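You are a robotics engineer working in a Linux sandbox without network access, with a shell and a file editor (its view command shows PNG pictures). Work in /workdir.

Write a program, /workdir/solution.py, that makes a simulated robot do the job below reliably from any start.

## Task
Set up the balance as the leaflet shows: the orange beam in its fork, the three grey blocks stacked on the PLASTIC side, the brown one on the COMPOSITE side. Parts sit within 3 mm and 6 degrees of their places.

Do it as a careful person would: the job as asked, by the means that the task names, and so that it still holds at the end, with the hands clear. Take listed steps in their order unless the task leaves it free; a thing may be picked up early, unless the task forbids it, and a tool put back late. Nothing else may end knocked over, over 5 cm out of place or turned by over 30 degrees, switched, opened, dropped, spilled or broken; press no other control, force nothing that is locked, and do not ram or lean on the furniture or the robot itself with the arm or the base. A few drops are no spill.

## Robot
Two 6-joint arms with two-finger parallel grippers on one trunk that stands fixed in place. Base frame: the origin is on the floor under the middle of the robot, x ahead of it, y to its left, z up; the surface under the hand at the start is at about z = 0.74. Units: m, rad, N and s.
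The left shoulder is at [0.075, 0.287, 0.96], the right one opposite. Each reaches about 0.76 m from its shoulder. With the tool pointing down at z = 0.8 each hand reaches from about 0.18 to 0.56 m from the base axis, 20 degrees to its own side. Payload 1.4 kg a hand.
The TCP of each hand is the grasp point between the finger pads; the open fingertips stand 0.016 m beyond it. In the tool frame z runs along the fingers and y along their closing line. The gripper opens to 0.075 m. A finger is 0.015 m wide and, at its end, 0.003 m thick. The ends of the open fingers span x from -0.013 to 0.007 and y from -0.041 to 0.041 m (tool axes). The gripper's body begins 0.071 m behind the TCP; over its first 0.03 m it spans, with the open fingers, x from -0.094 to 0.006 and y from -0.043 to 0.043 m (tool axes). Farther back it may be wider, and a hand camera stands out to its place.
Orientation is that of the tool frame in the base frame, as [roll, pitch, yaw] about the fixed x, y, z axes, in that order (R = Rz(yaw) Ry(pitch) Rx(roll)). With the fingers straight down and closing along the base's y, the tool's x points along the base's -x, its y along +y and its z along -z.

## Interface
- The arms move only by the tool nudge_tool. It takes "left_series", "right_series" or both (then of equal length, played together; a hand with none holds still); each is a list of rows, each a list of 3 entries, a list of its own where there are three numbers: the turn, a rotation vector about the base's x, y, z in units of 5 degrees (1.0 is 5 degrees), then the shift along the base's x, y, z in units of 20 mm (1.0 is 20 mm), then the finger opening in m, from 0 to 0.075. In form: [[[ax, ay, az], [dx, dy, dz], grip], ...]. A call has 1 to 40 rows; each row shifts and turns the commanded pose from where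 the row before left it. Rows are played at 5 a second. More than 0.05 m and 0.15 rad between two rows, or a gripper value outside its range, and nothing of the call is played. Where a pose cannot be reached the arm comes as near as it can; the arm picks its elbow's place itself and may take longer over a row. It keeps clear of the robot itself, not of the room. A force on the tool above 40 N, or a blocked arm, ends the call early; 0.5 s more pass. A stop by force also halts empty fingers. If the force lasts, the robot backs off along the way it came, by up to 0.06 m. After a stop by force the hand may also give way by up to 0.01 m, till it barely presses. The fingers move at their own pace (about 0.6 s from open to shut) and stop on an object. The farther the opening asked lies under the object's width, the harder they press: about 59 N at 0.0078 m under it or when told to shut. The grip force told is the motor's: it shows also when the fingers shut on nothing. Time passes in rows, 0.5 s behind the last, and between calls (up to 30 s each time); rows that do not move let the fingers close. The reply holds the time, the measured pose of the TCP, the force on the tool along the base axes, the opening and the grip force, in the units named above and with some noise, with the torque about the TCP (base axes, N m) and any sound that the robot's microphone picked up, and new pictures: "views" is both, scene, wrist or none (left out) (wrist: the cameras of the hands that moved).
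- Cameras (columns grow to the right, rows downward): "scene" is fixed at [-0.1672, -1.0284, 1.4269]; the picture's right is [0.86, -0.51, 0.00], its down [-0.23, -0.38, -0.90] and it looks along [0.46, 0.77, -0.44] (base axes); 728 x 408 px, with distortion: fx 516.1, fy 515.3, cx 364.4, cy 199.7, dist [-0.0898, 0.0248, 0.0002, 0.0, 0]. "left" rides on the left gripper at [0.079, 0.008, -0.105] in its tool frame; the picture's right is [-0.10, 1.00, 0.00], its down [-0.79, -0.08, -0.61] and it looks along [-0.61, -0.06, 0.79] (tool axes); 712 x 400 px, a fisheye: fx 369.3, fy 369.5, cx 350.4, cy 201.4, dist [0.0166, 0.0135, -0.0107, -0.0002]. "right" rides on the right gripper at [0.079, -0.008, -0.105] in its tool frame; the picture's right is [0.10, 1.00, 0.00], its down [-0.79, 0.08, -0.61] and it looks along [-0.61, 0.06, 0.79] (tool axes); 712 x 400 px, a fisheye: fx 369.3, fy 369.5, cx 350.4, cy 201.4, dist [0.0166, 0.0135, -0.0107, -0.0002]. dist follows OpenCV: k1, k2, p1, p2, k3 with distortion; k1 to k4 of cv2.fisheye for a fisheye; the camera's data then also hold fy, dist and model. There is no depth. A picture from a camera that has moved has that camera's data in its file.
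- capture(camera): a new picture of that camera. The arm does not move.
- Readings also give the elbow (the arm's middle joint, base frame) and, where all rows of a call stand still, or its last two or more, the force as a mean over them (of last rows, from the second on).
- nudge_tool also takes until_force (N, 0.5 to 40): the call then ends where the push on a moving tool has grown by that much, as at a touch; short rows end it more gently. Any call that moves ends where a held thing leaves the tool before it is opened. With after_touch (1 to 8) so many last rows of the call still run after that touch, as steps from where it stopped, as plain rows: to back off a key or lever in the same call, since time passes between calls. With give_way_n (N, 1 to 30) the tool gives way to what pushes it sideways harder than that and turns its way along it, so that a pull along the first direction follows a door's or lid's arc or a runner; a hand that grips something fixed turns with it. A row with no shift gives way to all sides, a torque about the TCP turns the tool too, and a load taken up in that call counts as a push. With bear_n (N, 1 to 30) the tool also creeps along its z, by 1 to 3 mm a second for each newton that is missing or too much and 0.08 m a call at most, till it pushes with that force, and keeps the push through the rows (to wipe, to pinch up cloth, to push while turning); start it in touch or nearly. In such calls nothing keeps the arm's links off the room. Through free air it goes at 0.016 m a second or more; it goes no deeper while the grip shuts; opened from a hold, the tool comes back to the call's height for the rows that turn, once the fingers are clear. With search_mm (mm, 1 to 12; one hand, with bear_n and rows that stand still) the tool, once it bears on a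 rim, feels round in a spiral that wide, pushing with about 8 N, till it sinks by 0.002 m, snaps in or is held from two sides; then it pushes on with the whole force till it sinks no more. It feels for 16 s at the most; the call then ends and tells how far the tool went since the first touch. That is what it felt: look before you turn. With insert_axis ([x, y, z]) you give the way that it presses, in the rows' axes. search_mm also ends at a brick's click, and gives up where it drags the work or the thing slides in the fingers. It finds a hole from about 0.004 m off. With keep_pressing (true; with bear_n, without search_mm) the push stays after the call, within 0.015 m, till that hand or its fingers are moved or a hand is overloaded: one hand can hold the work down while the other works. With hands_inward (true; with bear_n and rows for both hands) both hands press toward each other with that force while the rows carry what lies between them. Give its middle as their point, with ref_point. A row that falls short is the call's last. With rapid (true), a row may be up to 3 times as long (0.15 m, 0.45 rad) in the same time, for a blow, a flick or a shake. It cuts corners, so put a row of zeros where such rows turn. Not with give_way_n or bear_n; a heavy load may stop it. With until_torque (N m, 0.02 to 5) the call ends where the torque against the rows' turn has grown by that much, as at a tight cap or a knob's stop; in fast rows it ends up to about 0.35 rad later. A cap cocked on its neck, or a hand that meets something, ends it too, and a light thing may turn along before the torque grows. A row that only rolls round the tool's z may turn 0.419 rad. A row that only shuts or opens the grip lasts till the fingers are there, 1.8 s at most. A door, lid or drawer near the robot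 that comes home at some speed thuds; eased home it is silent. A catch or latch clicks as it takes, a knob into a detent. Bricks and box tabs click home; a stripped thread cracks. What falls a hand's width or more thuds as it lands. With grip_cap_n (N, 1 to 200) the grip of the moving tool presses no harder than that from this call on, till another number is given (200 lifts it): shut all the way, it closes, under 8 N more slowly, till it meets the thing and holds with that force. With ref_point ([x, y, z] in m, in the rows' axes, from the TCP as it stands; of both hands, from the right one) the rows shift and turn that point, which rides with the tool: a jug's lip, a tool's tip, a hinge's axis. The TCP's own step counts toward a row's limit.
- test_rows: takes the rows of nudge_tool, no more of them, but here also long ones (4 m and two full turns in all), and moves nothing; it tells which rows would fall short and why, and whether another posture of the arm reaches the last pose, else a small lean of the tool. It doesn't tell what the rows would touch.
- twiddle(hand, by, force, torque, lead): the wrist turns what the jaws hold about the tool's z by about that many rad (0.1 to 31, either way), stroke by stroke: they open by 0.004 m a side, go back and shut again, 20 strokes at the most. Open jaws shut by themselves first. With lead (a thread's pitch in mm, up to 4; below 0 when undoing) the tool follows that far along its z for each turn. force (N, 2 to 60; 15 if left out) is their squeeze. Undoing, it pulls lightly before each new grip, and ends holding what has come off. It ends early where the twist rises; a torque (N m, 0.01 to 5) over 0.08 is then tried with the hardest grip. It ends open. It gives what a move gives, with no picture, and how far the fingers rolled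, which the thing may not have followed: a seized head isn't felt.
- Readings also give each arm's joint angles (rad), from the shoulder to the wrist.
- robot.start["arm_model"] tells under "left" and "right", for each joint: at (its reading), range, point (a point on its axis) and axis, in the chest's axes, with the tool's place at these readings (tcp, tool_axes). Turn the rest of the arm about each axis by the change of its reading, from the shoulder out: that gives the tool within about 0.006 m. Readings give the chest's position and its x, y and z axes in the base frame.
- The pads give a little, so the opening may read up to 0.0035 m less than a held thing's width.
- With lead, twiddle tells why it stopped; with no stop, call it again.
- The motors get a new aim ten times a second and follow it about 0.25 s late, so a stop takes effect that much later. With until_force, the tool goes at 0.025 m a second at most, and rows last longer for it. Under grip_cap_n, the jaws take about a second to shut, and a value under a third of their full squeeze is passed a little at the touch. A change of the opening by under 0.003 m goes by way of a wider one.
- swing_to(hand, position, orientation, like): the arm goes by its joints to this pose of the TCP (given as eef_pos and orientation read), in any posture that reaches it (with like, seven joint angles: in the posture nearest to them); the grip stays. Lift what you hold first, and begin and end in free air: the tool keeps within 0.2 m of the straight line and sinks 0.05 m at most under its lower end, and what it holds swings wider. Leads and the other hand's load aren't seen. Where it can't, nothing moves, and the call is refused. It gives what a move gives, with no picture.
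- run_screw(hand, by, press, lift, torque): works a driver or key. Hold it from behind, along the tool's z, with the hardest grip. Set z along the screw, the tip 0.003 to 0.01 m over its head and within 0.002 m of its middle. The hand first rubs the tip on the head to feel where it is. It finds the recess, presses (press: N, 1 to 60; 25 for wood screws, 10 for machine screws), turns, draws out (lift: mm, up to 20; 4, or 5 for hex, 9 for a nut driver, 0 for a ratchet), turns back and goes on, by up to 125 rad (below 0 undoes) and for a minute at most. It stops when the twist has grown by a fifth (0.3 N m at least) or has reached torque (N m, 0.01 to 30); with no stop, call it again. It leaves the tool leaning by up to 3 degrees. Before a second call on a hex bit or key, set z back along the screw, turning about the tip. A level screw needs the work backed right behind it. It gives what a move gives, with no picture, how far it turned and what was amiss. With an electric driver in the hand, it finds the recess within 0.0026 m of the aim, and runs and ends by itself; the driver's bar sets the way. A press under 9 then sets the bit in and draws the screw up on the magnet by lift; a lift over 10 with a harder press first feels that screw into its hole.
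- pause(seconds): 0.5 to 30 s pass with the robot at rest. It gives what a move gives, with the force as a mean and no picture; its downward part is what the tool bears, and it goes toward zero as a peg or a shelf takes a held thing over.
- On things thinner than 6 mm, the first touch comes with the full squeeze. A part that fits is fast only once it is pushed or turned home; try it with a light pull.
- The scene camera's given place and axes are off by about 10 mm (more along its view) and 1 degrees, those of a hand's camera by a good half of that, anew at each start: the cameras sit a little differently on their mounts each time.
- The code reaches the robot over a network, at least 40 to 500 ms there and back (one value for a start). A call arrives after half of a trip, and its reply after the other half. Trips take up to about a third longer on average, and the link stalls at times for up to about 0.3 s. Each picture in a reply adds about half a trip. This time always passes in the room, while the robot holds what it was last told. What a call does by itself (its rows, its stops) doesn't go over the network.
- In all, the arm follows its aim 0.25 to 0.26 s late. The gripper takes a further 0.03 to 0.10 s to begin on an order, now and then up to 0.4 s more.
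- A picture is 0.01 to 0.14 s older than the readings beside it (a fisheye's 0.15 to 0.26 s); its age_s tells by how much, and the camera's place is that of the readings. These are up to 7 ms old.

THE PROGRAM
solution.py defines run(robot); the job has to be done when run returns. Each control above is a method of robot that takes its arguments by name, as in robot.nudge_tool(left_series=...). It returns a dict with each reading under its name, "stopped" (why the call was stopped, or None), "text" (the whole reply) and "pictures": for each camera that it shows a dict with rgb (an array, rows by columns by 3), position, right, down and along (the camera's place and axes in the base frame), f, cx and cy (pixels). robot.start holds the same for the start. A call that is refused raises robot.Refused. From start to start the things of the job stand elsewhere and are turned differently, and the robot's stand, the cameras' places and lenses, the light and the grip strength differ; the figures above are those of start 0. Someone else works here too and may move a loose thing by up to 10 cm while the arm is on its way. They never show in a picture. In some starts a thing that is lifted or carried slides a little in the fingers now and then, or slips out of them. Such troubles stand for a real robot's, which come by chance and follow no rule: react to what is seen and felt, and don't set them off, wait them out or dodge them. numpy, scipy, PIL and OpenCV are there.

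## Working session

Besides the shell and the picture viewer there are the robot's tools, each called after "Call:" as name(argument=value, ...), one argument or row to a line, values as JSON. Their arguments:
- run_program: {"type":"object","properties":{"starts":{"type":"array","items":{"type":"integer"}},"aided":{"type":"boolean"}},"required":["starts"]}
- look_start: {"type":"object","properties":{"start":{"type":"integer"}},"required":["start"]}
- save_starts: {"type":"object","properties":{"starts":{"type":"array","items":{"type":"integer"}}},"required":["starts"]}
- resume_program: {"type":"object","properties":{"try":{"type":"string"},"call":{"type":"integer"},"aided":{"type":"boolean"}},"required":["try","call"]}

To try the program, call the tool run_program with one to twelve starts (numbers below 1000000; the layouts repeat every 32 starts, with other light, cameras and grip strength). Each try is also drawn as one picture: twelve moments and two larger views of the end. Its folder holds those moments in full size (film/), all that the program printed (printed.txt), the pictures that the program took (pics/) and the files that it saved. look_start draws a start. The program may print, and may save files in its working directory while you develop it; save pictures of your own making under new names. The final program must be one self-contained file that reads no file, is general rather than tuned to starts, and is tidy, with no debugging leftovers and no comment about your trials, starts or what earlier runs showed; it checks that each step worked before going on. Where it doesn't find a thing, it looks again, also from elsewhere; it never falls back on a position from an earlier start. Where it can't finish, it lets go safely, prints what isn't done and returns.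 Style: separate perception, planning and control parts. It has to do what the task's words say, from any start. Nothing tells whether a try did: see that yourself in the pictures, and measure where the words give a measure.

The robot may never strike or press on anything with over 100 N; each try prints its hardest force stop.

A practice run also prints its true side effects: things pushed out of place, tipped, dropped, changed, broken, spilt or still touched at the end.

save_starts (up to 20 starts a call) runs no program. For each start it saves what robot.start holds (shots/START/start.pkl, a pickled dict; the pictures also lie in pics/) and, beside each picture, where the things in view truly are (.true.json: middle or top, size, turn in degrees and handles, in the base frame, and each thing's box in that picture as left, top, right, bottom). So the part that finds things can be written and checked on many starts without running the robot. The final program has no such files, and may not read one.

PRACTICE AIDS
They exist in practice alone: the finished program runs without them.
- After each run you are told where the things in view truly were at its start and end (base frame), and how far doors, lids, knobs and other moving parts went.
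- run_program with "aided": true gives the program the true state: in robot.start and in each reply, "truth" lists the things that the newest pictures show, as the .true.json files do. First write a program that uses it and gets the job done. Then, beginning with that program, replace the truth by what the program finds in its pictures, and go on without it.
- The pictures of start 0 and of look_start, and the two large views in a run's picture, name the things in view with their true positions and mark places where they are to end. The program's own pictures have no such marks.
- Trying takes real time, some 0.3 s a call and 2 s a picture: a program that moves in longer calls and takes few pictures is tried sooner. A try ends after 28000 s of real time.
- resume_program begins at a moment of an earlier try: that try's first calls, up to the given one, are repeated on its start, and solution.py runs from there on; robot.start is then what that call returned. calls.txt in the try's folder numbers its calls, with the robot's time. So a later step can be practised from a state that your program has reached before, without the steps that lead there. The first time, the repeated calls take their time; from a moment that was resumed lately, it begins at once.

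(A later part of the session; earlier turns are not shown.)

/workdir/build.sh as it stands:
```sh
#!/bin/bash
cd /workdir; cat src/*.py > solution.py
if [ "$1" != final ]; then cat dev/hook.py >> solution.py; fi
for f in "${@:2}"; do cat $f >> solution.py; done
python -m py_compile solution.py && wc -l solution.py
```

View /workdir/runs/032_start1015/film.png

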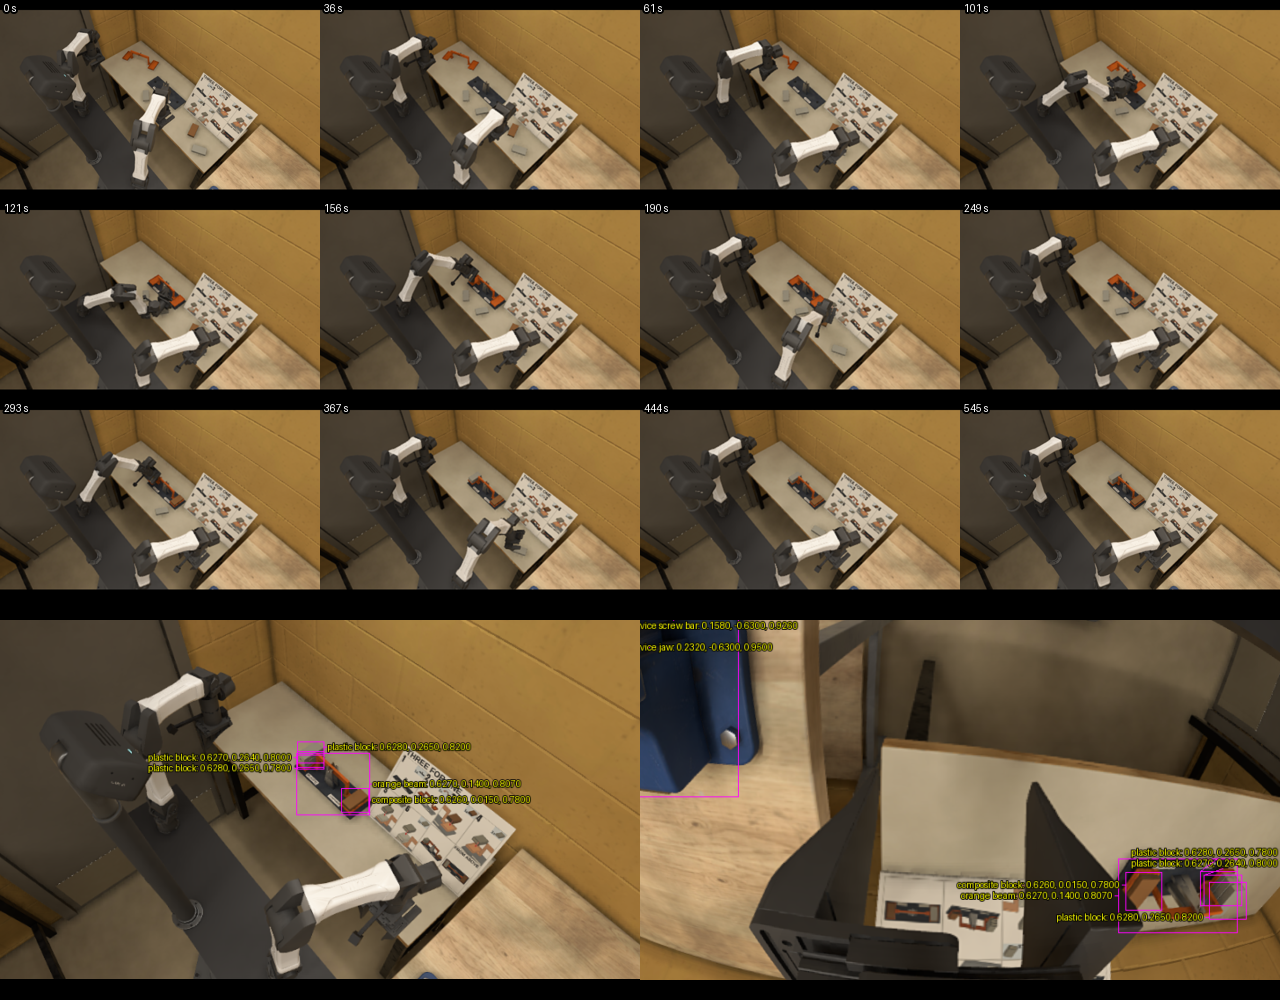

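```bash
cd /workdir && ./build.sh final && awk 'length>120' solution.py | wc -l && cp solution.py bak/final_3.py && md5sum solution.py && grep -n "open(\|truth\|pickle\|imwrite" solution.py; sed -n 1,480p solution.py
```

```text
1957 solution.py
0
b72b1700af139904c0a056dbda49b71e  solution.py
"""Sets up the balance: the beam in its fork, the brown block on the COMPOSITE tray, three grey ones on the other."""
import collections
import contextlib
import functools
import itertools

import cv2
import numpy as np
from scipy.linalg import block_diag
from scipy.spatial.transform import Rotation

# ======================================================================================================================
# Geometry. Poses are 4 x 4 matrices in metres; shapes are written down in millimetres.
# ======================================================================================================================

MM = 1e-3
DEG = np.pi / 180
UPRIGHT = (0, 0)


def turn(vector):
    return cv2.Rodrigues(np.asarray(vector, float))[0]


def turn_vector(matrix):
    return Rotation.from_matrix(matrix[:3, :3]).as_rotvec()


def pose(position=(0, 0, 0), rotation=None):
    result = np.eye(4)
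    result[:3, 3] = position
    if rotation is not None:
        result[:3, :3] = rotation
    return result


def raised(p, height):
    return shifted(p, (0, 0, height))


def flat_pose(x, y, z, yaw):
    return pose((x, y, z), turn((0, 0, yaw)))


def inverse(p):
    return pose(-p[:3, :3].T @ p[:3, 3], p[:3, :3].T)


def apply(p, points):
    """The points (rows) moved by one pose, or by each of many."""
    return points @ np.swapaxes(p[..., :3, :3], -1, -2) + p[..., None, :3, 3]


def shifted(p, offset):
    return pose(p[:3, 3] + offset, p[:3, :3])


def stepped(p, step):
    """The pose shifted and turned along its own axes."""
    return p @ pose(step[:3], turn(step[3:]))


def twist_between(start, end):
    """The inverse of stepped."""
    change = inverse(start) @ end
    return np.r_[change[:3, 3], turn_vector(change)]


def blend(start, end, share):
    return stepped(start, share * twist_between(start, end))


def yaw_of(p):
    return np.arctan2(p[1, 0], p[0, 0])


def distance(a, b):
    return np.linalg.norm(a[:3, 3] - b[:3, 3])


def within(body, goal, tolerance):
    return (np.abs(twist_between(goal, body.pose)) < tolerance).all()


def unit(vectors):
    return vectors / (np.linalg.norm(vectors, axis=-1, keepdims=True) + 1e-12)


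def wrapped(angles):
    return (angles + np.pi) % (2 * np.pi) - np.pi


def tool_pose(position, heading=0.0, lean=0.0):
    """The fingers point down, then lean toward the heading; the camera trails behind them."""
    return pose(position, turn((0, 0, heading)) @ turn((0, -lean, 0)) @ np.diag([-1.0, 1.0, -1.0]))


def carried_over(covariance, frame):
    """A pose's covariance as it is for another frame that rides along with it."""
    slopes = np.array([twist_between(frame, stepped(np.eye(4), 1e-5 * step) @ frame) for step in np.eye(6)]).T / 1e-5
    return slopes @ covariance @ slopes.T


def twist(shift_mm, turn_deg=0):
    return np.r_[np.broadcast_to(shift_mm, 3) * MM, np.broadcast_to(turn_deg, 3) * DEG]


def spread(shift_mm, turn_deg):
    """The covariance of a pose, from its standard deviations along and about its own axes."""
    return np.diag(twist(shift_mm, turn_deg) ** 2)


class Solid:
    """A convex solid between two polygons. `look` tells how its edges show in a picture, None if they are not used."""

    def __init__(self, lower, upper, look, rounding=0.0):
        n = len(lower)
        self.look, self.rounding = look, rounding * MM
        self.corners = np.vstack([lower, upper]) * MM
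        faces = [[i, (i + 1) % n, (i + 1) % n + n, i + n] for i in range(n)] + [list(range(n)), list(range(n, 2 * n))]
        normals, offsets = [], []
        for face in faces:
            ring = self.corners[face]
            normal = unit(np.cross(ring, np.roll(ring, 1, 0)).sum(0))
            normal *= np.sign(normal @ (ring.mean(0) - self.corners.mean(0)))
            normals.append(normal)
            offsets.append(normal @ ring.mean(0))
        self.normals, self.offsets = np.array(normals), np.array(offsets)
        self.edges = [edge for i in range(n) for j in [(i + 1) % n]
                      for edge in ((i, j, i, n), (i + n, j + n, i, n + 1), (j, j + n, i, j))]

    def gap(self, points):
        """How far the points lie outside (below zero: inside)."""
        return (points @ self.normals.T - self.offsets).max(1)

    def hides(self, eye, points, margin):
        """Whether the solid, grown by the margin, cuts the lines from the eye to the points."""
        rate = (points - eye) @ self.normals.T
        share = (self.offsets + margin - self.normals @ eye) / np.where(rate == 0, 1e-12, rate)
        return np.where(rate < 0, share, 0).max(1) < np.minimum(np.where(rate < 0, 1, share).min(1), 1)


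def prism(polygon, axis, low, high, look=None, rounding=0.0):
    return Solid(*(np.insert(np.array(polygon, float), axis, level, 1) for level in (low, high)), look, rounding)


def rectangle(xs, ys):
    return [(xs[0], ys[0]), (xs[1], ys[0]), (xs[1], ys[1]), (xs[0], ys[1])]


def box(xs, ys, zs, look=None, rounding=0.0):
    return prism(rectangle(xs, ys), 2, *zs, look, rounding)


def circle(x, y, radius):
    return [(x + radius * np.cos(a), y + radius * np.sin(a)) for a in np.arange(10) * np.pi / 5]


class Shape:
    """Solids, with points spaced along the outer edges of their union."""

    def __init__(self, solids, spacing=2.5):
        self.solids = solids
        rows = []
        for solid in solids:
            for i, j, a, b in solid.edges:
                span = solid.corners[j] - solid.corners[i]
                count = max(1, int(np.linalg.norm(span) / MM / spacing))
                rows += [(solid.corners[i] + span * (k + 0.5) / count, unit(span), solid.normals[a], solid.normals[b],
                          solid.look or "", solid.rounding) for k in range(count)]
        points, along, face_a, face_b, look, rounding = (np.array(column) for column in zip(*rows))
        outer = np.all([self.gap(points + 0.1 * MM * way) > 0
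                        for way in (face_a + face_b, face_a - face_b, face_b - face_a)], 0)
        self.points, self.along, self.face_a, self.face_b, self.look, self.rounding = (
            column[outer] for column in (points, along, face_a, face_b, look, rounding))
        self.corners = np.vstack([solid.corners for solid in solids])
        self.low, self.high = self.corners.min(0), self.corners.max(0)
        self.probes = np.vstack([self.corners, self.points[::3], *(solid.corners.mean(0) for solid in solids)])

    def on_table(self, x, y, yaw, stance=UPRIGHT):
        """The pose at which the shape touches the table in this stance: a roll and a pitch in degrees."""
        leaning = Rotation.from_euler("xy", stance, degrees=True).as_matrix()
        return flat_pose(x, y, TABLE - (self.corners @ leaning[2]).min(), yaw) @ pose(rotation=leaning)

    def gap(self, points):
        return np.min([solid.gap(points) for solid in self.solids], 0)

    def clearance(self, other, poses, enough=0.03):
        """The least gap to another shape over its poses in this shape's frame, counted up to `enough`."""
        least = enough
        for fixed, moved, frames in ((self, other, poses), (other, self, np.linalg.inv(poses))):
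            points = apply(frames, moved.probes).reshape(-1, 3)
            near = ((points > fixed.low - enough) & (points < fixed.high + enough)).all(1)
            least = fixed.gap(points[near]).min(initial=least)
        return least

    def hides(self, eye, points, margin, look=None):
        hidden = np.zeros(len(points), bool)
        for solid in self.solids:
            if look in (None, solid.look):
                hidden |= solid.hides(eye, points, margin)
        return hidden


class Body:
    """A shape at a pose that is given in its parent's frame, or with no parent in the room's."""

    def __init__(self, shape, local, parent=None, name=""):
        self.shape, self.local, self.parent, self.name = shape, local, parent, name
        self.lost = False  # a picture has shown that it is no longer there

    @property
    def pose(self):
        return self.parent.pose @ self.local if self.parent else self.local

    @property
    def lineage(self):
        return [self] + (self.parent.lineage if self.parent else [])

    def attach(self, parent):
        self.local, self.parent = inverse(parent.pose) @ self.pose if parent else self.pose, parent


# ======================================================================================================================
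# The shapes of the parts and of a hand
# ======================================================================================================================

TABLE = 0.74                          # height of the table top
BLOCK_SIZE = np.array([90, 45, 20])
TRAY_ARM = 125                        # from the beam's pin to the middle of a tray
TRAY_FLOOR, TRAY_RIM = -68, -61       # heights from the pin's axis
TRAY_PLAY = 1.2                       # of a block to either side, between a tray's walls
SEAT_HEIGHT = 98                      # of the seated pin's axis over the table
FULL_TILT = 4                         # degrees, of the beam when a tray rests on its bumper
FULL_OPENING = 75 * MM


def block_shape():
    return Shape([box(*np.outer(BLOCK_SIZE, (-0.5, 0.5)), "plain", 2)])


def beam_shape():
    """x runs along the beam and y along its pin; the origin is the middle of the pin."""
    solids = [box((-86.5, 86.5), (-5, 5), (-11, 11), "orange", 1.2), prism(circle(0, 0, 4), 1, -21, 21)]
    for end in (1, -1):
        solids += [box((end * 74.5, end * 86.5), (-5, 5), (TRAY_FLOOR, -11), "orange", 1.2),
                   box((end * 74.5, end * 98.5), (-12, 12), (-72, TRAY_FLOOR), "orange", 0.7),
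                   box((end * 98.5, end * 151.5), (-49, 49), (-72, TRAY_RIM), "orange", 0.8)]
    return Shape(solids)


def stand_shape():
    """x runs from PLASTIC to COMPOSITE and the labels lie at -y; the origin is on the table under the fork."""
    solids = [box((-160, 160), (-55, 55), (3.4, 11), "dark", 2.1), box((-160, 160), (-55, 55), (0, 3.5))]
    for side in (1, -1):
        solids += [prism([(-26, 11), (26, 11), (14, 94), (-14, 94)], 1, side * 8, side * 16, "plain", 0.45),
                   prism(circle(side * TRAY_ARM, 0, 8.1), 2, 11, 16.3, "dark"),
                   box((side * 33, side * 95), (-51, -35), (11.15, 11.35), "white")]
        solids += [prism([(way * x, z) for x, z in ((4.4, 94), (14, 94), (14, 112), (9.2, 112), (4.4, 101.5))],
                         1, side * 8, side * 16, "plain", 0.45) for way in (1, -1)]
    return Shape(solids)


def leaflet_shape():
    """A card that leans back toward +y; the origin is the middle of its lower edge."""
    return Shape([prism([(0, 0), (153, 264.5), (154, 264), (1, 0)], 0, -210, 210, "page")], spacing=8)


@functools.lru_cache(16)
def hand_shape(opening_mm):
    """The gripper in its tool frame, with the fingers so far apart."""
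    sections = [(16, -3.5, 5.5, 0, 3), (-9.75, -28.6, 4.9, 0.7, 7.9),
                (-35, -55.1, 5.1, 3.3, 18.2), (-52, -65, 5.6, 0, 24.6)]
    solids = [box((-85, 6), (-43, 43), (-90, -69))]
    for side in (1, -1):
        rings = [[(x, side * (opening_mm / 2 + y), z) for x, y in rectangle((front, back), (inner, outer))]
                 for z, front, back, inner, outer in sections]
        solids += [Solid(lower, upper, "dark") for lower, upper in zip(rings, rings[1:])]
        solids.append(box((-94, 7), (side * opening_mm / 2, side * (opening_mm / 2 + 25)), (-69, -52)))
    return Shape(solids)


FINGERTIP = np.array([5.5, 0, 16]) * MM  # the corner that is lowest when the tool leans
WRIST = Shape([box((-86, -2), (-42, 42), (-280, -90)), box((-2, 72), (-20, 20), (-135, -100)),
               box((72, 118), (-30, 30), (-140, -90))], spacing=5)  # with the camera and its bracket
BLOCK, BEAM, STAND, LEAFLET = block_shape(), beam_shape(), stand_shape(), leaflet_shape()
WEIGHTS = {"beam": 1.2, "brown": 0.6, "grey": 0.2}  # N
CENTRES = {BEAM: np.array([[0, 0, -45 * MM]]), BLOCK: np.zeros((1, 3))}  # of mass


# ======================================================================================================================
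# Perception: fitting the known shapes to the edges in a hand camera's picture
# ======================================================================================================================

NEUTRAL = 160  # the level to which the table's colour is brought in all three channels


class View:
    """A fisheye picture with its lens model, taken by a camera that is a Body fixed to a hand."""

    def __init__(self, picture, camera):
        self.camera = camera
        self.focal = np.array([picture["f"], picture["fy"]])
        self.centre = np.array([picture["cx"], picture["cy"]])
        self.lens = np.array(picture["dist"])
        self.rgb = cv2.GaussianBlur(picture["rgb"].astype(np.float32), (0, 0), 0.7)
        self.size = np.array(self.rgb.shape[1::-1])
        sample = self.rgb[::4, ::4].reshape(-1, 3) + 1
        bright = sample[sample[:, 1] >= 0.6 * np.percentile(sample[:, 1], 90)]
        blueness = bright[:, 2] / bright[:, 0]
        self.rgb *= NEUTRAL / np.median(bright[blueness >= np.percentile(blueness, 60)], 0)
        spots = np.random.default_rng(0).uniform(0, self.size, (500, 2))
        grain = self.rises(spots, np.tile((1.0, 0.0), (500, 1)), np.full(500, "plain"), 2)[1]
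        self.faintest = max(0.7, 3.5 * np.percentile(grain, 35))

    def project(self, points):
        """The pixels of points in the camera's frame."""
        radius = np.hypot(points[..., 0], points[..., 1]) + 1e-12
        angle = np.arctan2(radius, points[..., 2])
        square = np.minimum(angle ** 2, 2.0)
        bent = angle * (1 + square * np.polyval(self.lens[::-1], square))
        return points[..., :2] * (bent / radius)[..., None] * self.focal + self.centre

    def frame_of(self, body):
        return inverse(self.camera.pose) @ body.pose

    def contains(self, pixels, border=4):
        return ((pixels > border) & (pixels < self.size - 1 - border)).all(-1)

    def colours(self, pixels):
        pixels = pixels.astype(np.float32)
        return cv2.remap(self.rgb, pixels[..., 0], pixels[..., 1], cv2.INTER_LINEAR, borderMode=cv2.BORDER_REPLICATE)

    def rises(self, pixels, normals, looks, reach):
        """Offsets (px) along each outward normal, how much the picture there is like such an edge, and its contrast."""
        offsets = np.arange(-reach - 1, reach + 1.01, 0.5)
        line = pixels[:, None] + offsets[None, :, None] * normals[:, None]
        profile = np.mean([self.colours(line + k * normals[:, None, ::-1] * (-1, 1)) for k in (-3, -1.5, 0, 1.5, 3)], 0)
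        red, green, blue = np.moveaxis(profile, 2, 0)
        channels = np.array([profile.mean(2), red - blue, (red - green) / (red + green + 20)])
        shade, warmth, orange = (channels[..., 3:] - channels[..., :-3]) / 1.5
        rise = np.hypot(shade, 1.5 * warmth)
        by_look = {"orange": rise * (orange < -0.008), "dark": shade, "white": -shade, "page": warmth - shade}
        rise = np.select([looks[:, None] == look for look in by_look], list(by_look.values()), rise)
        return (offsets[3:] + offsets[:-3]) / 2, rise, shade / (channels[0, :, 3:] + channels[0, :, :-3] + 1)

    def edges(self, pixels, normals, looks, reach):
        """The offsets (px) of the strongest edges along each normal, and how much each counts."""
        offsets, rise, contrast = self.rises(pixels, normals, looks, reach)
        middle = rise[:, 1:-1]
        peaks = middle * ((middle > rise[:, :-2]) & (middle >= rise[:, 2:]) & (middle > self.faintest))
        best = np.argsort(-peaks, 1)[:, :2 + reach // 5]
        before, top, after = (np.take_along_axis(rise, best + k, 1) for k in range(3))
        bend = np.minimum(before - 2 * top + after, -1e-6)
        found = offsets[best + 1] + 0.25 * np.clip((before - after) / bend, -1, 1)
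        found += np.take_along_axis(contrast, best + 1, 1)  # a blurred edge shows shifted toward its dark side
        return found, np.sqrt(np.clip(np.take_along_axis(peaks, best, 1) / 8, 0, 1))

    def unhidden(self, body, points, bodies):
        """Which of these points on the body lie in the picture with nothing before them."""
        shown = self.contains(self.project(apply(self.frame_of(body), points)))
        for other in bodies:
            if other is not body and shown.any():
                margin = 1.0 * MM if self.camera.parent in other.lineage else -0.2 * MM
                shown[shown] = ~other.shape.hides(inverse(self.frame_of(other))[:3, 3],
                                                  apply(inverse(other.pose) @ body.pose, points[shown]), margin)
        return shown


def visible_edges(view, body, bodies):
    """The body's edge points that the picture should show: their numbers, places, pixels, outward directions, and how
    vague (m) each is; a rounded edge between two faces may show anywhere on its rounding."""
    shape, at = body.shape, view.frame_of(body)
    eye = inverse(at)[:3, 3]
    sight = unit(eye - shape.points)
    facing = np.array([(sight * shape.face_a).sum(1), (sight * shape.face_b).sum(1)])
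    outline = facing.min(0) < 0
    crease = (facing.min(0) > 0.12) & (shape.look == "plain")
    index = np.flatnonzero((shape.look != "") & (facing.max(0) > 0) & (outline | crease)
                           & (np.abs((sight * shape.along).sum(1)) < 0.97))
    index = index[view.unhidden(body, shape.points[index], bodies)]
    index = index[~shape.hides(eye, shape.points[index], -0.1 * MM)]
    points = shape.points[index]
    outward = unit(np.cross(shape.along[index], sight[index]))
    diagonal = (shape.face_a + shape.face_b)[index]
    outward *= np.sign((outward * diagonal).sum(1))[:, None]
    against_itself = shape.hides(eye, eye + 3 * (points + 1.0 * MM * outward - eye), 0, look="orange")
    points = points + shape.rounding[index, None] * (np.where(outline[index, None], outward, unit(diagonal)) - diagonal)
    index, points, outward = index[~against_itself], points[~against_itself], outward[~against_itself]
    vagueness = 0.15 * MM + 0.4 * shape.rounding[index] * crease[index]
    pixels = view.project(apply(at, points))
    tangent = unit(view.project(apply(at, points + 0.1 * MM * shape.along[index])) - pixels)
    normal = tangent[:, ::-1] * (-1, 1)
    normal *= np.sign((normal * (view.project(apply(at, points + 0.1 * MM * outward)) - pixels)).sum(1))[:, None]
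    return index, points, pixels, normal, vagueness


class Fit:
    """Moves the bodies that have a prior (a local pose and its covariance) till the targets' edges match the picture's.

    With `guesses`, it first tries that many random draws from the priors and goes on from the best.
    seen: how many edge points of each target are in view; match: the share of them that lie on an edge of the picture.
    """

    SEARCH, REFINE = (24, (6, 6, 4, 4, 2.5, 2.5, 1.5, 1.5, 1, 1)), (4, (1.5, 1, 0.7, 0.7))  # reach and tolerances (px)

    def __init__(self, view, targets, bodies, priors, guesses=0):
        self.view, self.targets, self.bodies, self.priors = view, targets, bodies, priors
        self.slots = {body: slice(6 * k, 6 * k + 6) for k, body in enumerate(priors)}
        self.stiffness = block_diag(*[np.linalg.inv(covariance) for _, covariance in priors.values()])
        if guesses:
            self._round(*self.SEARCH, guesses)
        for _ in range(2):
            self._round(*self.REFINE, 0)
        self.poses = {body: body.local for body in priors}

    def _linearised(self, body, reach):
        """For each edge point: its shift (px) by each free pose, how vague it is (px), and the edges found near it."""
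        view = self.view
        index, points, pixels, normals, vagueness = visible_edges(view, body, self.bodies)
        placed = apply(view.frame_of(body), points)
        pull = np.stack([((view.project(placed + 1e-5 * axis) - pixels) * normals).sum(1) / 1e-5
                         for axis in np.eye(3)], 1)
        slopes = np.zeros((len(points), len(self.stiffness)))
        for node, slot in self.slots.items():
            frame = view.frame_of(node)
            own = pull @ frame[:3, :3]
            sign = (node in body.lineage) - (node in view.camera.lineage)
            slopes[:, slot] = sign * np.c_[own, np.cross(apply(inverse(frame), placed), own)]
        no_edges = np.zeros((2, 0, 2 + reach // 5))
        edges = view.edges(pixels, normals, body.shape.look[index], reach) if len(points) else no_edges
        return slopes, vagueness * np.linalg.norm(pull, axis=1), *edges

    def _round(self, reach, tolerances, guesses):
        parts = [self._linearised(body, reach) for body in self.targets]
        slopes, vagueness, found, weights = (np.concatenate(column) for column in zip(*parts))
        squares = np.einsum("ni,nj->nij", slopes, slopes).reshape(len(slopes), self.stiffness.size)
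        strayed = np.concatenate([twist_between(mean, body.local) for body, (mean, _) in self.priors.items()])
        draws = np.random.default_rng(0).multivariate_normal(-strayed, np.linalg.inv(self.stiffness), guesses)
        steps = np.vstack([0 * strayed, draws])
        finest = np.where(np.arange(len(steps)) % 2, 9, 2)[:, None]
        for tolerance in tolerances:
            scale = np.hypot(np.minimum(tolerance, finest), vagueness)
            miss = np.float32(found - (steps @ slopes.T)[..., None])
            near = np.float32(weights) * np.exp(np.float32(-0.5 / scale ** 2)[..., None] * miss ** 2)
            trust = 1 / (near.sum(2) + 0.3) / scale ** 2
            hessian = self.stiffness + ((trust * near.sum(2)) @ squares).reshape(-1, *self.stiffness.shape)
            gradient = (trust * (near * miss).sum(2)) @ slopes - (steps + strayed) @ self.stiffness
            steps = steps + np.linalg.solve(hessian, gradient[..., None])[..., 0]
        strains = np.einsum("ki,ij,kj->k", steps + strayed, self.stiffness, steps + strayed)
        merits = np.sqrt(near.max(2)).sum(1) - strains
        best = merits.argmax()
        for body, slot in self.slots.items():
            body.local = stepped(body.local, steps[best, slot])
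        self.covariance = {body: np.linalg.inv(hessian[best])[slot, slot] for body, slot in self.slots.items()}
        hits = ((weights > 0) & (np.abs(miss[best]) < 0.8 + 2 * vagueness[:, None])).any(1)
        self.seen = {body: len(part[0]) for body, part in zip(self.targets, parts)}
        self.match = {body: part.sum() / max(len(part), 1)
                      for body, part in zip(self.targets, np.split(hits, np.cumsum(list(self.seen.values()))))}
        self.merit = hits.sum() - 0.4 * len(hits)


def set_poses(poses):
    for body, local in poses.items():
        body.local = local


def fit_mount(view, tool, told):
    """Moves the camera, from the pose on the tool that is told, to where it shows the fingers; returns their match."""
    camera, play, fits = view.camera, spread((3.5, 3.5, 6), 0.35), []
    for shift in itertools.product((0, -9, 9), (0, -9, 9), (0, -14, 14)):
        camera.local = stepped(told, twist(shift))
        Fit(view, [tool], [tool], {camera: (camera.local, play)}, 100)
        fits.append(Fit(view, [tool], [tool], {camera: (told, play)}))
    fit = max(fits, key=lambda fit: fit.merit)
    set_poses(fit.poses)
    return fit.match[tool]


# ======================================================================================================================
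```

```bash
cd /workdir && md5sum solution.py bak/final_3.py && wc -l solution.py && tail -20 solution.py
```

```text
b72b1700af139904c0a056dbda49b71e  solution.py
b72b1700af139904c0a056dbda49b71e  bak/final_3.py
1957 solution.py
                if self.scene.load_of(hand):
                    self.put_down(hand)
                elif attempt and hand.tool.pose[2, 3] < Planner.HIGH:
                    hand.settle(hand.tool, self.planner.way_out(hand), twist(6, 3), 2)
                self.park(hand)


def run(robot):
    job = Job(robot)
    try:
        job.begin()
    except Setback as setback:
        print(f"Setback: {setback}.")
    if job.scene.one("stand"):
        job.work()
        job.wind_up()
    else:
        print("The balance's stand is not to be found.")
    for step in STEPS[len(job.placed):]:
        print(f"Not done: {step.words}.")
```

Call:
run_program(
  starts=[224,225,226,227,228,229,230,231,232,233,234,235],
  aided=false,
)

```text
start 224: the program ran to its end; ended at 465 s after 207 calls; force stops 0; side effects: none; picture: runs/033_start224/film.png
truly, at the start (base frame, m): orange beam middle [0.529, 0.431, 0.781], turned -164.0 degrees; plastic block middle [0.392, 0.015, 0.75], turned 25.0 degrees; plastic block middle [0.405, -0.225, 0.75], turned -157.0 degrees; plastic block middle [0.386, 0.178, 0.75], turned -74.0 degrees; composite block middle [0.431, -0.35, 0.75], turned 138.0 degrees; balance stand middle [0.527, 0.14, 0.796], turned -90.0 degrees; balance leaflet middle [0.646, -0.245, 0.873], turned -90.0 degrees
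truly, at the end (base frame, m): orange beam middle [0.528, 0.14, 0.807], turned 89.0 degrees; plastic block middle [0.527, 0.264, 0.801], turned 90.0 degrees; plastic block middle [0.527, 0.264, 0.821], turned -90.0 degrees; plastic block middle [0.528, 0.265, 0.781], turned -90.0 degrees; composite block middle [0.526, 0.015, 0.779], turned -91.0 degrees; vice jaw middle [0.132, -0.63, 0.95], slid to -0.0 (shut 0.0, open 0.08); balance leaflet middle [0.646, -0.245, 0.873], turned -90.0 degrees; balance stand middle [0.527, 0.14, 0.796], turned -90.0 degrees
truly, parts that move: vice jaw slides from 0 (shut) to 80 (open) mm: -0 at the start, -0 to -0 on the way, -0 at the end; vice screw bar turns from 0 (shut) to 200 (open) degrees: -0 at the start, -0 to -0 on the way, -0 at the end
Setback: the left arm was stopped (stopped in row 9 (left hand): the held thing left the tool; the commanded pose is now the measured one).

start 225: the program ran to its end; ended at 475 s after 229 calls; force stops 0; side effects: none; picture: runs/033_start225/film.png
truly, at the start (base frame, m): orange beam middle [0.681, 0.388, 0.781], turned -50.0 degrees; plastic block middle [0.493, -0.167, 0.75], turned 158.0 degrees; plastic block middle [0.557, -0.442, 0.75], turned -75.0 degrees; plastic block middle [0.489, -0.059, 0.75], turned 70.0 degrees; composite block middle [0.497, -0.286, 0.75], turned -127.0 degrees; balance stand middle [0.627, 0.04, 0.796], turned -90.0 degrees
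truly, at the end (base frame, m): orange beam middle [0.627, 0.04, 0.807], turned -90.0 degrees; plastic block middle [0.627, 0.165, 0.8], turned -90.0 degrees; plastic block middle [0.627, 0.164, 0.82], turned -90.0 degrees; plastic block middle [0.627, 0.164, 0.78], turned 90.0 degrees; composite block middle [0.626, -0.085, 0.78], turned -91.0 degrees; vice jaw middle [0.232, -0.73, 0.95], slid to -0.0 (shut 0.0, open 0.08)
truly, parts that move: vice jaw slides from 0 (shut) to 80 (open) mm: -0 at the start, -0 to -0 on the way, -0 at the end; vice screw bar turns from 0 (shut) to 200 (open) degrees: -0 at the start, -0 to -0 on the way, -0 at the end
Setback: the left arm was stopped (stopped in row 8 (left hand): the held thing left the tool; the commanded pose is now the measured one).

start 226: the program ran to its end; ended at 639 s after 273 calls; force stops 0; side effects: none; picture: runs/033_start226/film.png
truly, at the start (base frame, m): orange beam middle [0.641, 0.389, 0.781], turned 127.0 degrees; plastic block middle [0.439, -0.108, 0.75], turned 102.0 degrees; plastic block middle [0.495, -0.351, 0.75], turned 34.0 degrees; plastic block middle [0.44, 0.038, 0.75], turned -117.0 degrees; composite block middle [0.45, -0.211, 0.75], turned -88.0 degrees; vice jaw middle [0.182, -0.78, 0.95], slid to -0.0 (shut 0.0, open 0.08); vice screw bar middle [0.108, -0.78, 0.926], turned to -0.0 degrees (shut 0.0, open 200.0); balance stand middle [0.577, -0.01, 0.796], turned -90.0 degrees
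truly, at the end (base frame, m): orange beam middle [0.577, -0.01, 0.807], turned 90.0 degrees; plastic block middle [0.577, 0.115, 0.8], turned 90.0 degrees; plastic block middle [0.578, 0.115, 0.82], turned 90.0 degrees; plastic block middle [0.577, 0.115, 0.78], turned -90.0 degrees; composite block middle [0.576, -0.135, 0.78], turned -90.0 degrees; vice jaw middle [0.182, -0.78, 0.95], slid to -0.0 (shut 0.0, open 0.08); balance leaflet middle [0.696, -0.395, 0.873], turned -90.0 degrees; vice screw bar middle [0.108, -0.78, 0.926], turned to -0.0 degrees (shut 0.0, open 200.0)
truly, parts that move: vice jaw slides from 0 (shut) to 80 (open) mm: -0 at the start, -0 to -0 on the way, -0 at the end; vice screw bar turns from 0 (shut) to 200 (open) degrees: -0 at the start, -0 to -0 on the way, -0 at the end
Setback: the beam is no longer where it was.
Setback: the grey would not go to its place.

start 227: the program ran to its end; ended at 452 s after 199 calls; force stops 0; side effects: none; picture: runs/033_start227/film.png
truly, at the start (base frame, m): orange beam middle [0.475, 0.303, 0.781], turned -47.0 degrees; plastic block middle [0.426, -0.354, 0.75], turned 169.0 degrees; plastic block middle [0.327, -0.203, 0.75], turned 133.0 degrees; plastic block middle [0.314, 0.025, 0.75], turned -107.0 degrees; composite block middle [0.373, -0.553, 0.75], turned 81.0 degrees; balance stand middle [0.477, -0.06, 0.796], turned -90.0 degrees; balance leaflet middle [0.596, -0.445, 0.873], turned -90.0 degrees
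truly, at the end (base frame, m): orange beam middle [0.477, -0.06, 0.807], turned -90.0 degrees; plastic block middle [0.477, 0.065, 0.8], turned 90.0 degrees; plastic block middle [0.477, 0.065, 0.78], turned 90.0 degrees; plastic block middle [0.476, 0.065, 0.82], turned 90.0 degrees; composite block middle [0.476, -0.185, 0.78], turned 90.0 degrees; balance leaflet middle [0.596, -0.445, 0.873], turned -90.0 degrees
truly, parts that move: vice jaw slides from 0 (shut) to 80 (open) mm: -0 at the start, -0 to -0 on the way, -0 at the end; vice screw bar turns from 0 (shut) to 200 (open) degrees: -0 at the start, -0 to -0 on the way, -0 at the end

start 228: the program ran to its end; ended at 496 s after 225 calls; force stops 0; side effects: none; picture: runs/033_start228/film.png
truly, at the start (base frame, m): orange beam middle [0.528, 0.308, 0.781], turned -129.0 degrees; plastic block middle [0.405, -0.239, 0.75], turned -25.0 degrees; plastic block middle [0.391, -0.462, 0.75], turned -80.0 degrees; plastic block middle [0.373, -0.008, 0.75], turned -148.0 degrees; composite block middle [0.429, -0.34, 0.75], turned 90.0 degrees; balance stand middle [0.527, -0.06, 0.796], turned -90.0 degrees; balance leaflet middle [0.646, -0.445, 0.873], turned -90.0 degrees
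truly, at the end (base frame, m): orange beam middle [0.527, -0.06, 0.807], turned 90.0 degrees; plastic block middle [0.527, 0.064, 0.8], turned -90.0 degrees; plastic block middle [0.528, 0.064, 0.82], turned -90.0 degrees; plastic block middle [0.527, 0.066, 0.78], turned -90.0 degrees; composite block middle [0.527, -0.184, 0.78], turned 90.0 degrees; balance leaflet middle [0.646, -0.445, 0.873], turned -90.0 degrees
truly, parts that move: vice jaw slides from 0 (shut) to 80 (open) mm: -0 at the start, -0 to -0 on the way, -0 at the end
Setback: the grey is no longer where it was.

start 229: the program ran to its end; ended at 383 s after 172 calls; force stops 0; side effects: none; picture: runs/033_start229/film.png
truly, at the start (base frame, m): orange beam middle [0.543, 0.328, 0.781], turned 179.0 degrees; plastic block middle [0.33, -0.175, 0.75], turned 2.0 degrees; plastic block middle [0.386, -0.512, 0.75], turned 162.0 degrees; plastic block middle [0.32, -0.06, 0.75], turned -178.0 degrees; composite block middle [0.427, -0.301, 0.75], turned 14.0 degrees; balance stand middle [0.477, -0.06, 0.796], turned -90.0 degrees; balance leaflet middle [0.596, -0.445, 0.873], turned -90.0 degrees
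truly, at the end (base frame, m): orange beam middle [0.478, -0.06, 0.807], turned 90.0 degrees; plastic block middle [0.476, 0.064, 0.801], turned 90.0 degrees; plastic block middle [0.477, 0.065, 0.821], turned -90.0 degrees; plastic block middle [0.478, 0.065, 0.781], turned -90.0 degrees; composite block middle [0.476, -0.185, 0.779], turned 90.0 degrees; balance leaflet middle [0.596, -0.445, 0.873], turned -90.0 degrees; balance stand middle [0.477, -0.06, 0.796], turned -90.0 degrees

start 230: the program ran to its end; ended at 419 s after 210 calls; force stops 0; side effects: none; picture: runs/033_start230/film.png
truly, at the start (base frame, m): orange beam middle [0.605, 0.388, 0.781], turned 143.0 degrees; plastic block middle [0.497, -0.133, 0.75], turned 23.0 degrees; plastic block middle [0.539, -0.429, 0.75], turned 28.0 degrees; plastic block middle [0.478, 0.134, 0.75], turned 169.0 degrees; composite block middle [0.483, -0.011, 0.75], turned 157.0 degrees; vice jaw middle [0.232, -0.73, 0.95], slid to -0.0 (shut 0.0, open 0.08); vice screw bar middle [0.158, -0.73, 0.926], turned to -0.0 degrees (shut 0.0, open 200.0)
truly, at the end (base frame, m): orange beam middle [0.627, 0.04, 0.807], turned 90.0 degrees; plastic block middle [0.627, 0.165, 0.799], turned 90.0 degrees; plastic block middle [0.626, 0.165, 0.819], turned 90.0 degrees; plastic block middle [0.626, 0.165, 0.779], turned -90.0 degrees; composite block middle [0.626, -0.085, 0.78], turned 90.0 degrees; vice jaw middle [0.232, -0.73, 0.95], slid to -0.0 (shut 0.0, open 0.08); vice screw bar middle [0.158, -0.73, 0.926], turned to -0.0 degrees (shut 0.0, open 200.0)
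truly, parts that move: vice jaw slides from 0 (shut) to 80 (open) mm: -0 at the start, -0 to -0 on the way, -0 at the end; vice screw bar turns from 0 (shut) to 200 (open) degrees: -0 at the start, -0 to -0 on the way, -0 at the end

start 231: the program ran to its end; ended at 1006 s after 422 calls; force stops 0; side effects: none; picture: runs/033_start231/film.png
truly, at the start (base frame, m): orange beam middle [0.41, 0.374, 0.781], turned -75.0 degrees; plastic block middle [0.418, -0.447, 0.75], turned 92.0 degrees; plastic block middle [0.417, -0.25, 0.75], turned -23.0 degrees; plastic block middle [0.317, 0.001, 0.75], turned -82.0 degrees; composite block middle [0.342, -0.132, 0.75], turned 94.0 degrees; balance stand middle [0.477, 0.04, 0.796], turned -90.0 degrees; balance leaflet middle [0.596, -0.345, 0.873], turned -90.0 degrees
truly, at the end (base frame, m): orange beam middle [0.48, 0.04, 0.807], turned -90.0 degrees; plastic block middle [0.477, 0.164, 0.821], turned -90.0 degrees; plastic block middle [0.478, 0.165, 0.801], turned -90.0 degrees; plastic block middle [0.479, 0.165, 0.781], turned -90.0 degrees; composite block middle [0.48, -0.086, 0.779], turned 90.0 degrees; balance leaflet middle [0.596, -0.345, 0.873], turned -90.0 degrees
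truly, parts that move: vice jaw slides from 0 (shut) to 80 (open) mm: -0 at the start, -0 to -0 on the way, -0 at the end; vice screw bar turns from 0 (shut) to 200 (open) degrees: -0 at the start, -0 to -0 on the way, -0 at the end
Setback: the brown would not go to its place.
Setback: the left arm was stopped (stopped in row 1 (left hand): the held thing left the tool; the commanded pose is now the measured one).

start 232: the program ran to its end; ended at 552 s after 263 calls; force stops 0; side effects: none; picture: runs/033_start232/film.png
truly, at the start (base frame, m): orange beam middle [0.34, 0.248, 0.781], turned 88.0 degrees; plastic block middle [0.332, -0.147, 0.75], turned -33.0 degrees; plastic block middle [0.371, -0.388, 0.75], turned -16.0 degrees; plastic block middle [0.332, 0.024, 0.75], turned -40.0 degrees; composite block middle [0.369, -0.274, 0.75], turned -46.0 degrees; balance stand middle [0.477, 0.04, 0.796], turned -90.0 degrees; balance leaflet middle [0.596, -0.345, 0.873], turned -90.0 degrees
truly, at the end (base frame, m): orange beam middle [0.478, 0.04, 0.807], turned 90.0 degrees; plastic block middle [0.478, 0.166, 0.8], turned 90.0 degrees; plastic block middle [0.479, 0.165, 0.82], turned -90.0 degrees; plastic block middle [0.478, 0.166, 0.78], turned 90.0 degrees; composite block middle [0.477, -0.084, 0.779], turned -90.0 degrees; balance leaflet middle [0.596, -0.345, 0.873], turned -90.0 degrees; vice jaw middle [0.082, -0.73, 0.95], slid to -0.0 (shut 0.0, open 0.08); vice screw bar middle [0.008, -0.73, 0.926], turned to -0.0 degrees (shut 0.0, open 200.0)
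truly, parts that move: vice jaw slides from 0 (shut) to 80 (open) mm: -0 at the start, -0 to -0 on the way, -0 at the end; vice screw bar turns from 0 (shut) to 200 (open) degrees: -0 at the start, -0 to -0 on the way, -0 at the end
Setback: the grey would not go to its place.
Setback: the grey would not go to its place.
Setback: the left arm was stopped (stopped in row 14 (left hand): the held thing left the tool; the commanded pose is now the measured one).
Setback: the left arm was stopped (stopped in row 8 (left hand): the held thing left the tool; the commanded pose is now the measured one).

start 233: the program ran to its end; ended at 441 s after 222 calls; force stops 0; side effects: none; picture: runs/033_start233/film.png
truly, at the start (base frame, m): orange beam middle [0.465, 0.462, 0.781], turned 117.0 degrees; plastic block middle [0.383, -0.057, 0.75], turned 80.0 degrees; plastic block middle [0.36, -0.264, 0.75], turned -166.0 degrees; plastic block middle [0.396, 0.037, 0.75], turned -59.0 degrees; composite block middle [0.468, -0.261, 0.75], turned 130.0 degrees; balance stand middle [0.527, 0.09, 0.796], turned -90.0 degrees; balance leaflet middle [0.646, -0.295, 0.873], turned -90.0 degrees
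truly, at the end (base frame, m): orange beam middle [0.527, 0.09, 0.807], turned 90.0 degrees; plastic block middle [0.528, 0.214, 0.8], turned 89.0 degrees; plastic block middle [0.528, 0.215, 0.82], turned -90.0 degrees; plastic block middle [0.527, 0.216, 0.78], turned -90.0 degrees; composite block middle [0.526, -0.035, 0.78], turned 90.0 degrees; vice jaw middle [0.132, -0.68, 0.95], slid to -0.0 (shut 0.0, open 0.08); vice screw bar middle [0.058, -0.68, 0.926], turned to -0.0 degrees (shut 0.0, open 200.0); balance leaflet middle [0.646, -0.295, 0.873], turned -90.0 degrees
truly, parts that move: vice jaw slides from 0 (shut) to 80 (open) mm: -0 at the start, -0 to -0 on the way, -0 at the end; vice screw bar turns from 0 (shut) to 200 (open) degrees: -0 at the start, -0 to -0 on the way, -0 at the end

start 234: the program ran to its end; ended at 452 s after 218 calls; force stops 0; side effects: none; picture: runs/033_start234/film.png
truly, at the start (base frame, m): orange beam middle [0.543, 0.472, 0.781], turned -66.0 degrees; plastic block middle [0.501, -0.165, 0.75], turned 126.0 degrees; plastic block middle [0.53, -0.275, 0.75], turned -131.0 degrees; plastic block middle [0.492, 0.134, 0.75], turned 80.0 degrees; composite block middle [0.499, 0.013, 0.75], turned -64.0 degrees; vice jaw middle [0.233, -0.68, 0.95], slid to -0.0 (shut 0.0, open 0.08); vice screw bar middle [0.158, -0.68, 0.926], turned to -0.0 degrees (shut 0.0, open 200.0)
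truly, at the end (base frame, m): orange beam middle [0.627, 0.09, 0.807], turned -90.0 degrees; plastic block middle [0.626, 0.215, 0.8], turned 90.0 degrees; plastic block middle [0.628, 0.216, 0.82], turned -90.0 degrees; plastic block middle [0.627, 0.216, 0.78], turned 90.0 degrees; composite block middle [0.626, -0.035, 0.78], turned -90.0 degrees; vice jaw middle [0.233, -0.68, 0.95], slid to -0.0 (shut 0.0, open 0.08); vice screw bar middle [0.158, -0.68, 0.926], turned to -0.0 degrees (shut 0.0, open 200.0)
truly, parts that move: vice jaw slides from 0 (shut) to 80 (open) mm: -0 at the start, -0 to -0 on the way, -0 at the end; vice screw bar turns from 0 (shut) to 200 (open) degrees: -0 at the start, -0 to -0 on the way, -0 at the end

start 235: the program ran to its end; ended at 488 s after 204 calls; force stops 0; side effects: none; picture: runs/033_start235/film.png
truly, at the start (base frame, m): orange beam middle [0.556, 0.371, 0.781], turned -147.0 degrees; plastic block middle [0.388, -0.099, 0.75], turned -96.0 degrees; plastic block middle [0.482, -0.38, 0.75], turned -29.0 degrees; plastic block middle [0.41, 0.167, 0.75], turned 173.0 degrees; composite block middle [0.414, -0.253, 0.75], turned 112.0 degrees; balance stand middle [0.527, 0.04, 0.796], turned -90.0 degrees; balance leaflet middle [0.646, -0.345, 0.873], turned -90.0 degrees
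truly, at the end (base frame, m): orange beam middle [0.527, 0.04, 0.807], turned 90.0 degrees; plastic block middle [0.526, 0.165, 0.8], turned -90.0 degrees; plastic block middle [0.527, 0.165, 0.82], turned -90.0 degrees; plastic block middle [0.526, 0.165, 0.78], turned -90.0 degrees; composite block middle [0.526, -0.085, 0.78], turned 90.0 degrees; vice jaw middle [0.132, -0.73, 0.95], slid to -0.0 (shut 0.0, open 0.08); balance leaflet middle [0.646, -0.345, 0.873], turned -90.0 degrees; vice screw bar middle [0.058, -0.73, 0.926], turned to -0.0 degrees (shut 0.0, open 200.0)
truly, parts that move: vice jaw slides from 0 (shut) to 80 (open) mm: -0 at the start, -0 to -0 on the way, -0 at the end; vice screw bar turns from 0 (shut) to 200 (open) degrees: -0 at the start, -0 to -0 on the way, -0 at the end
```

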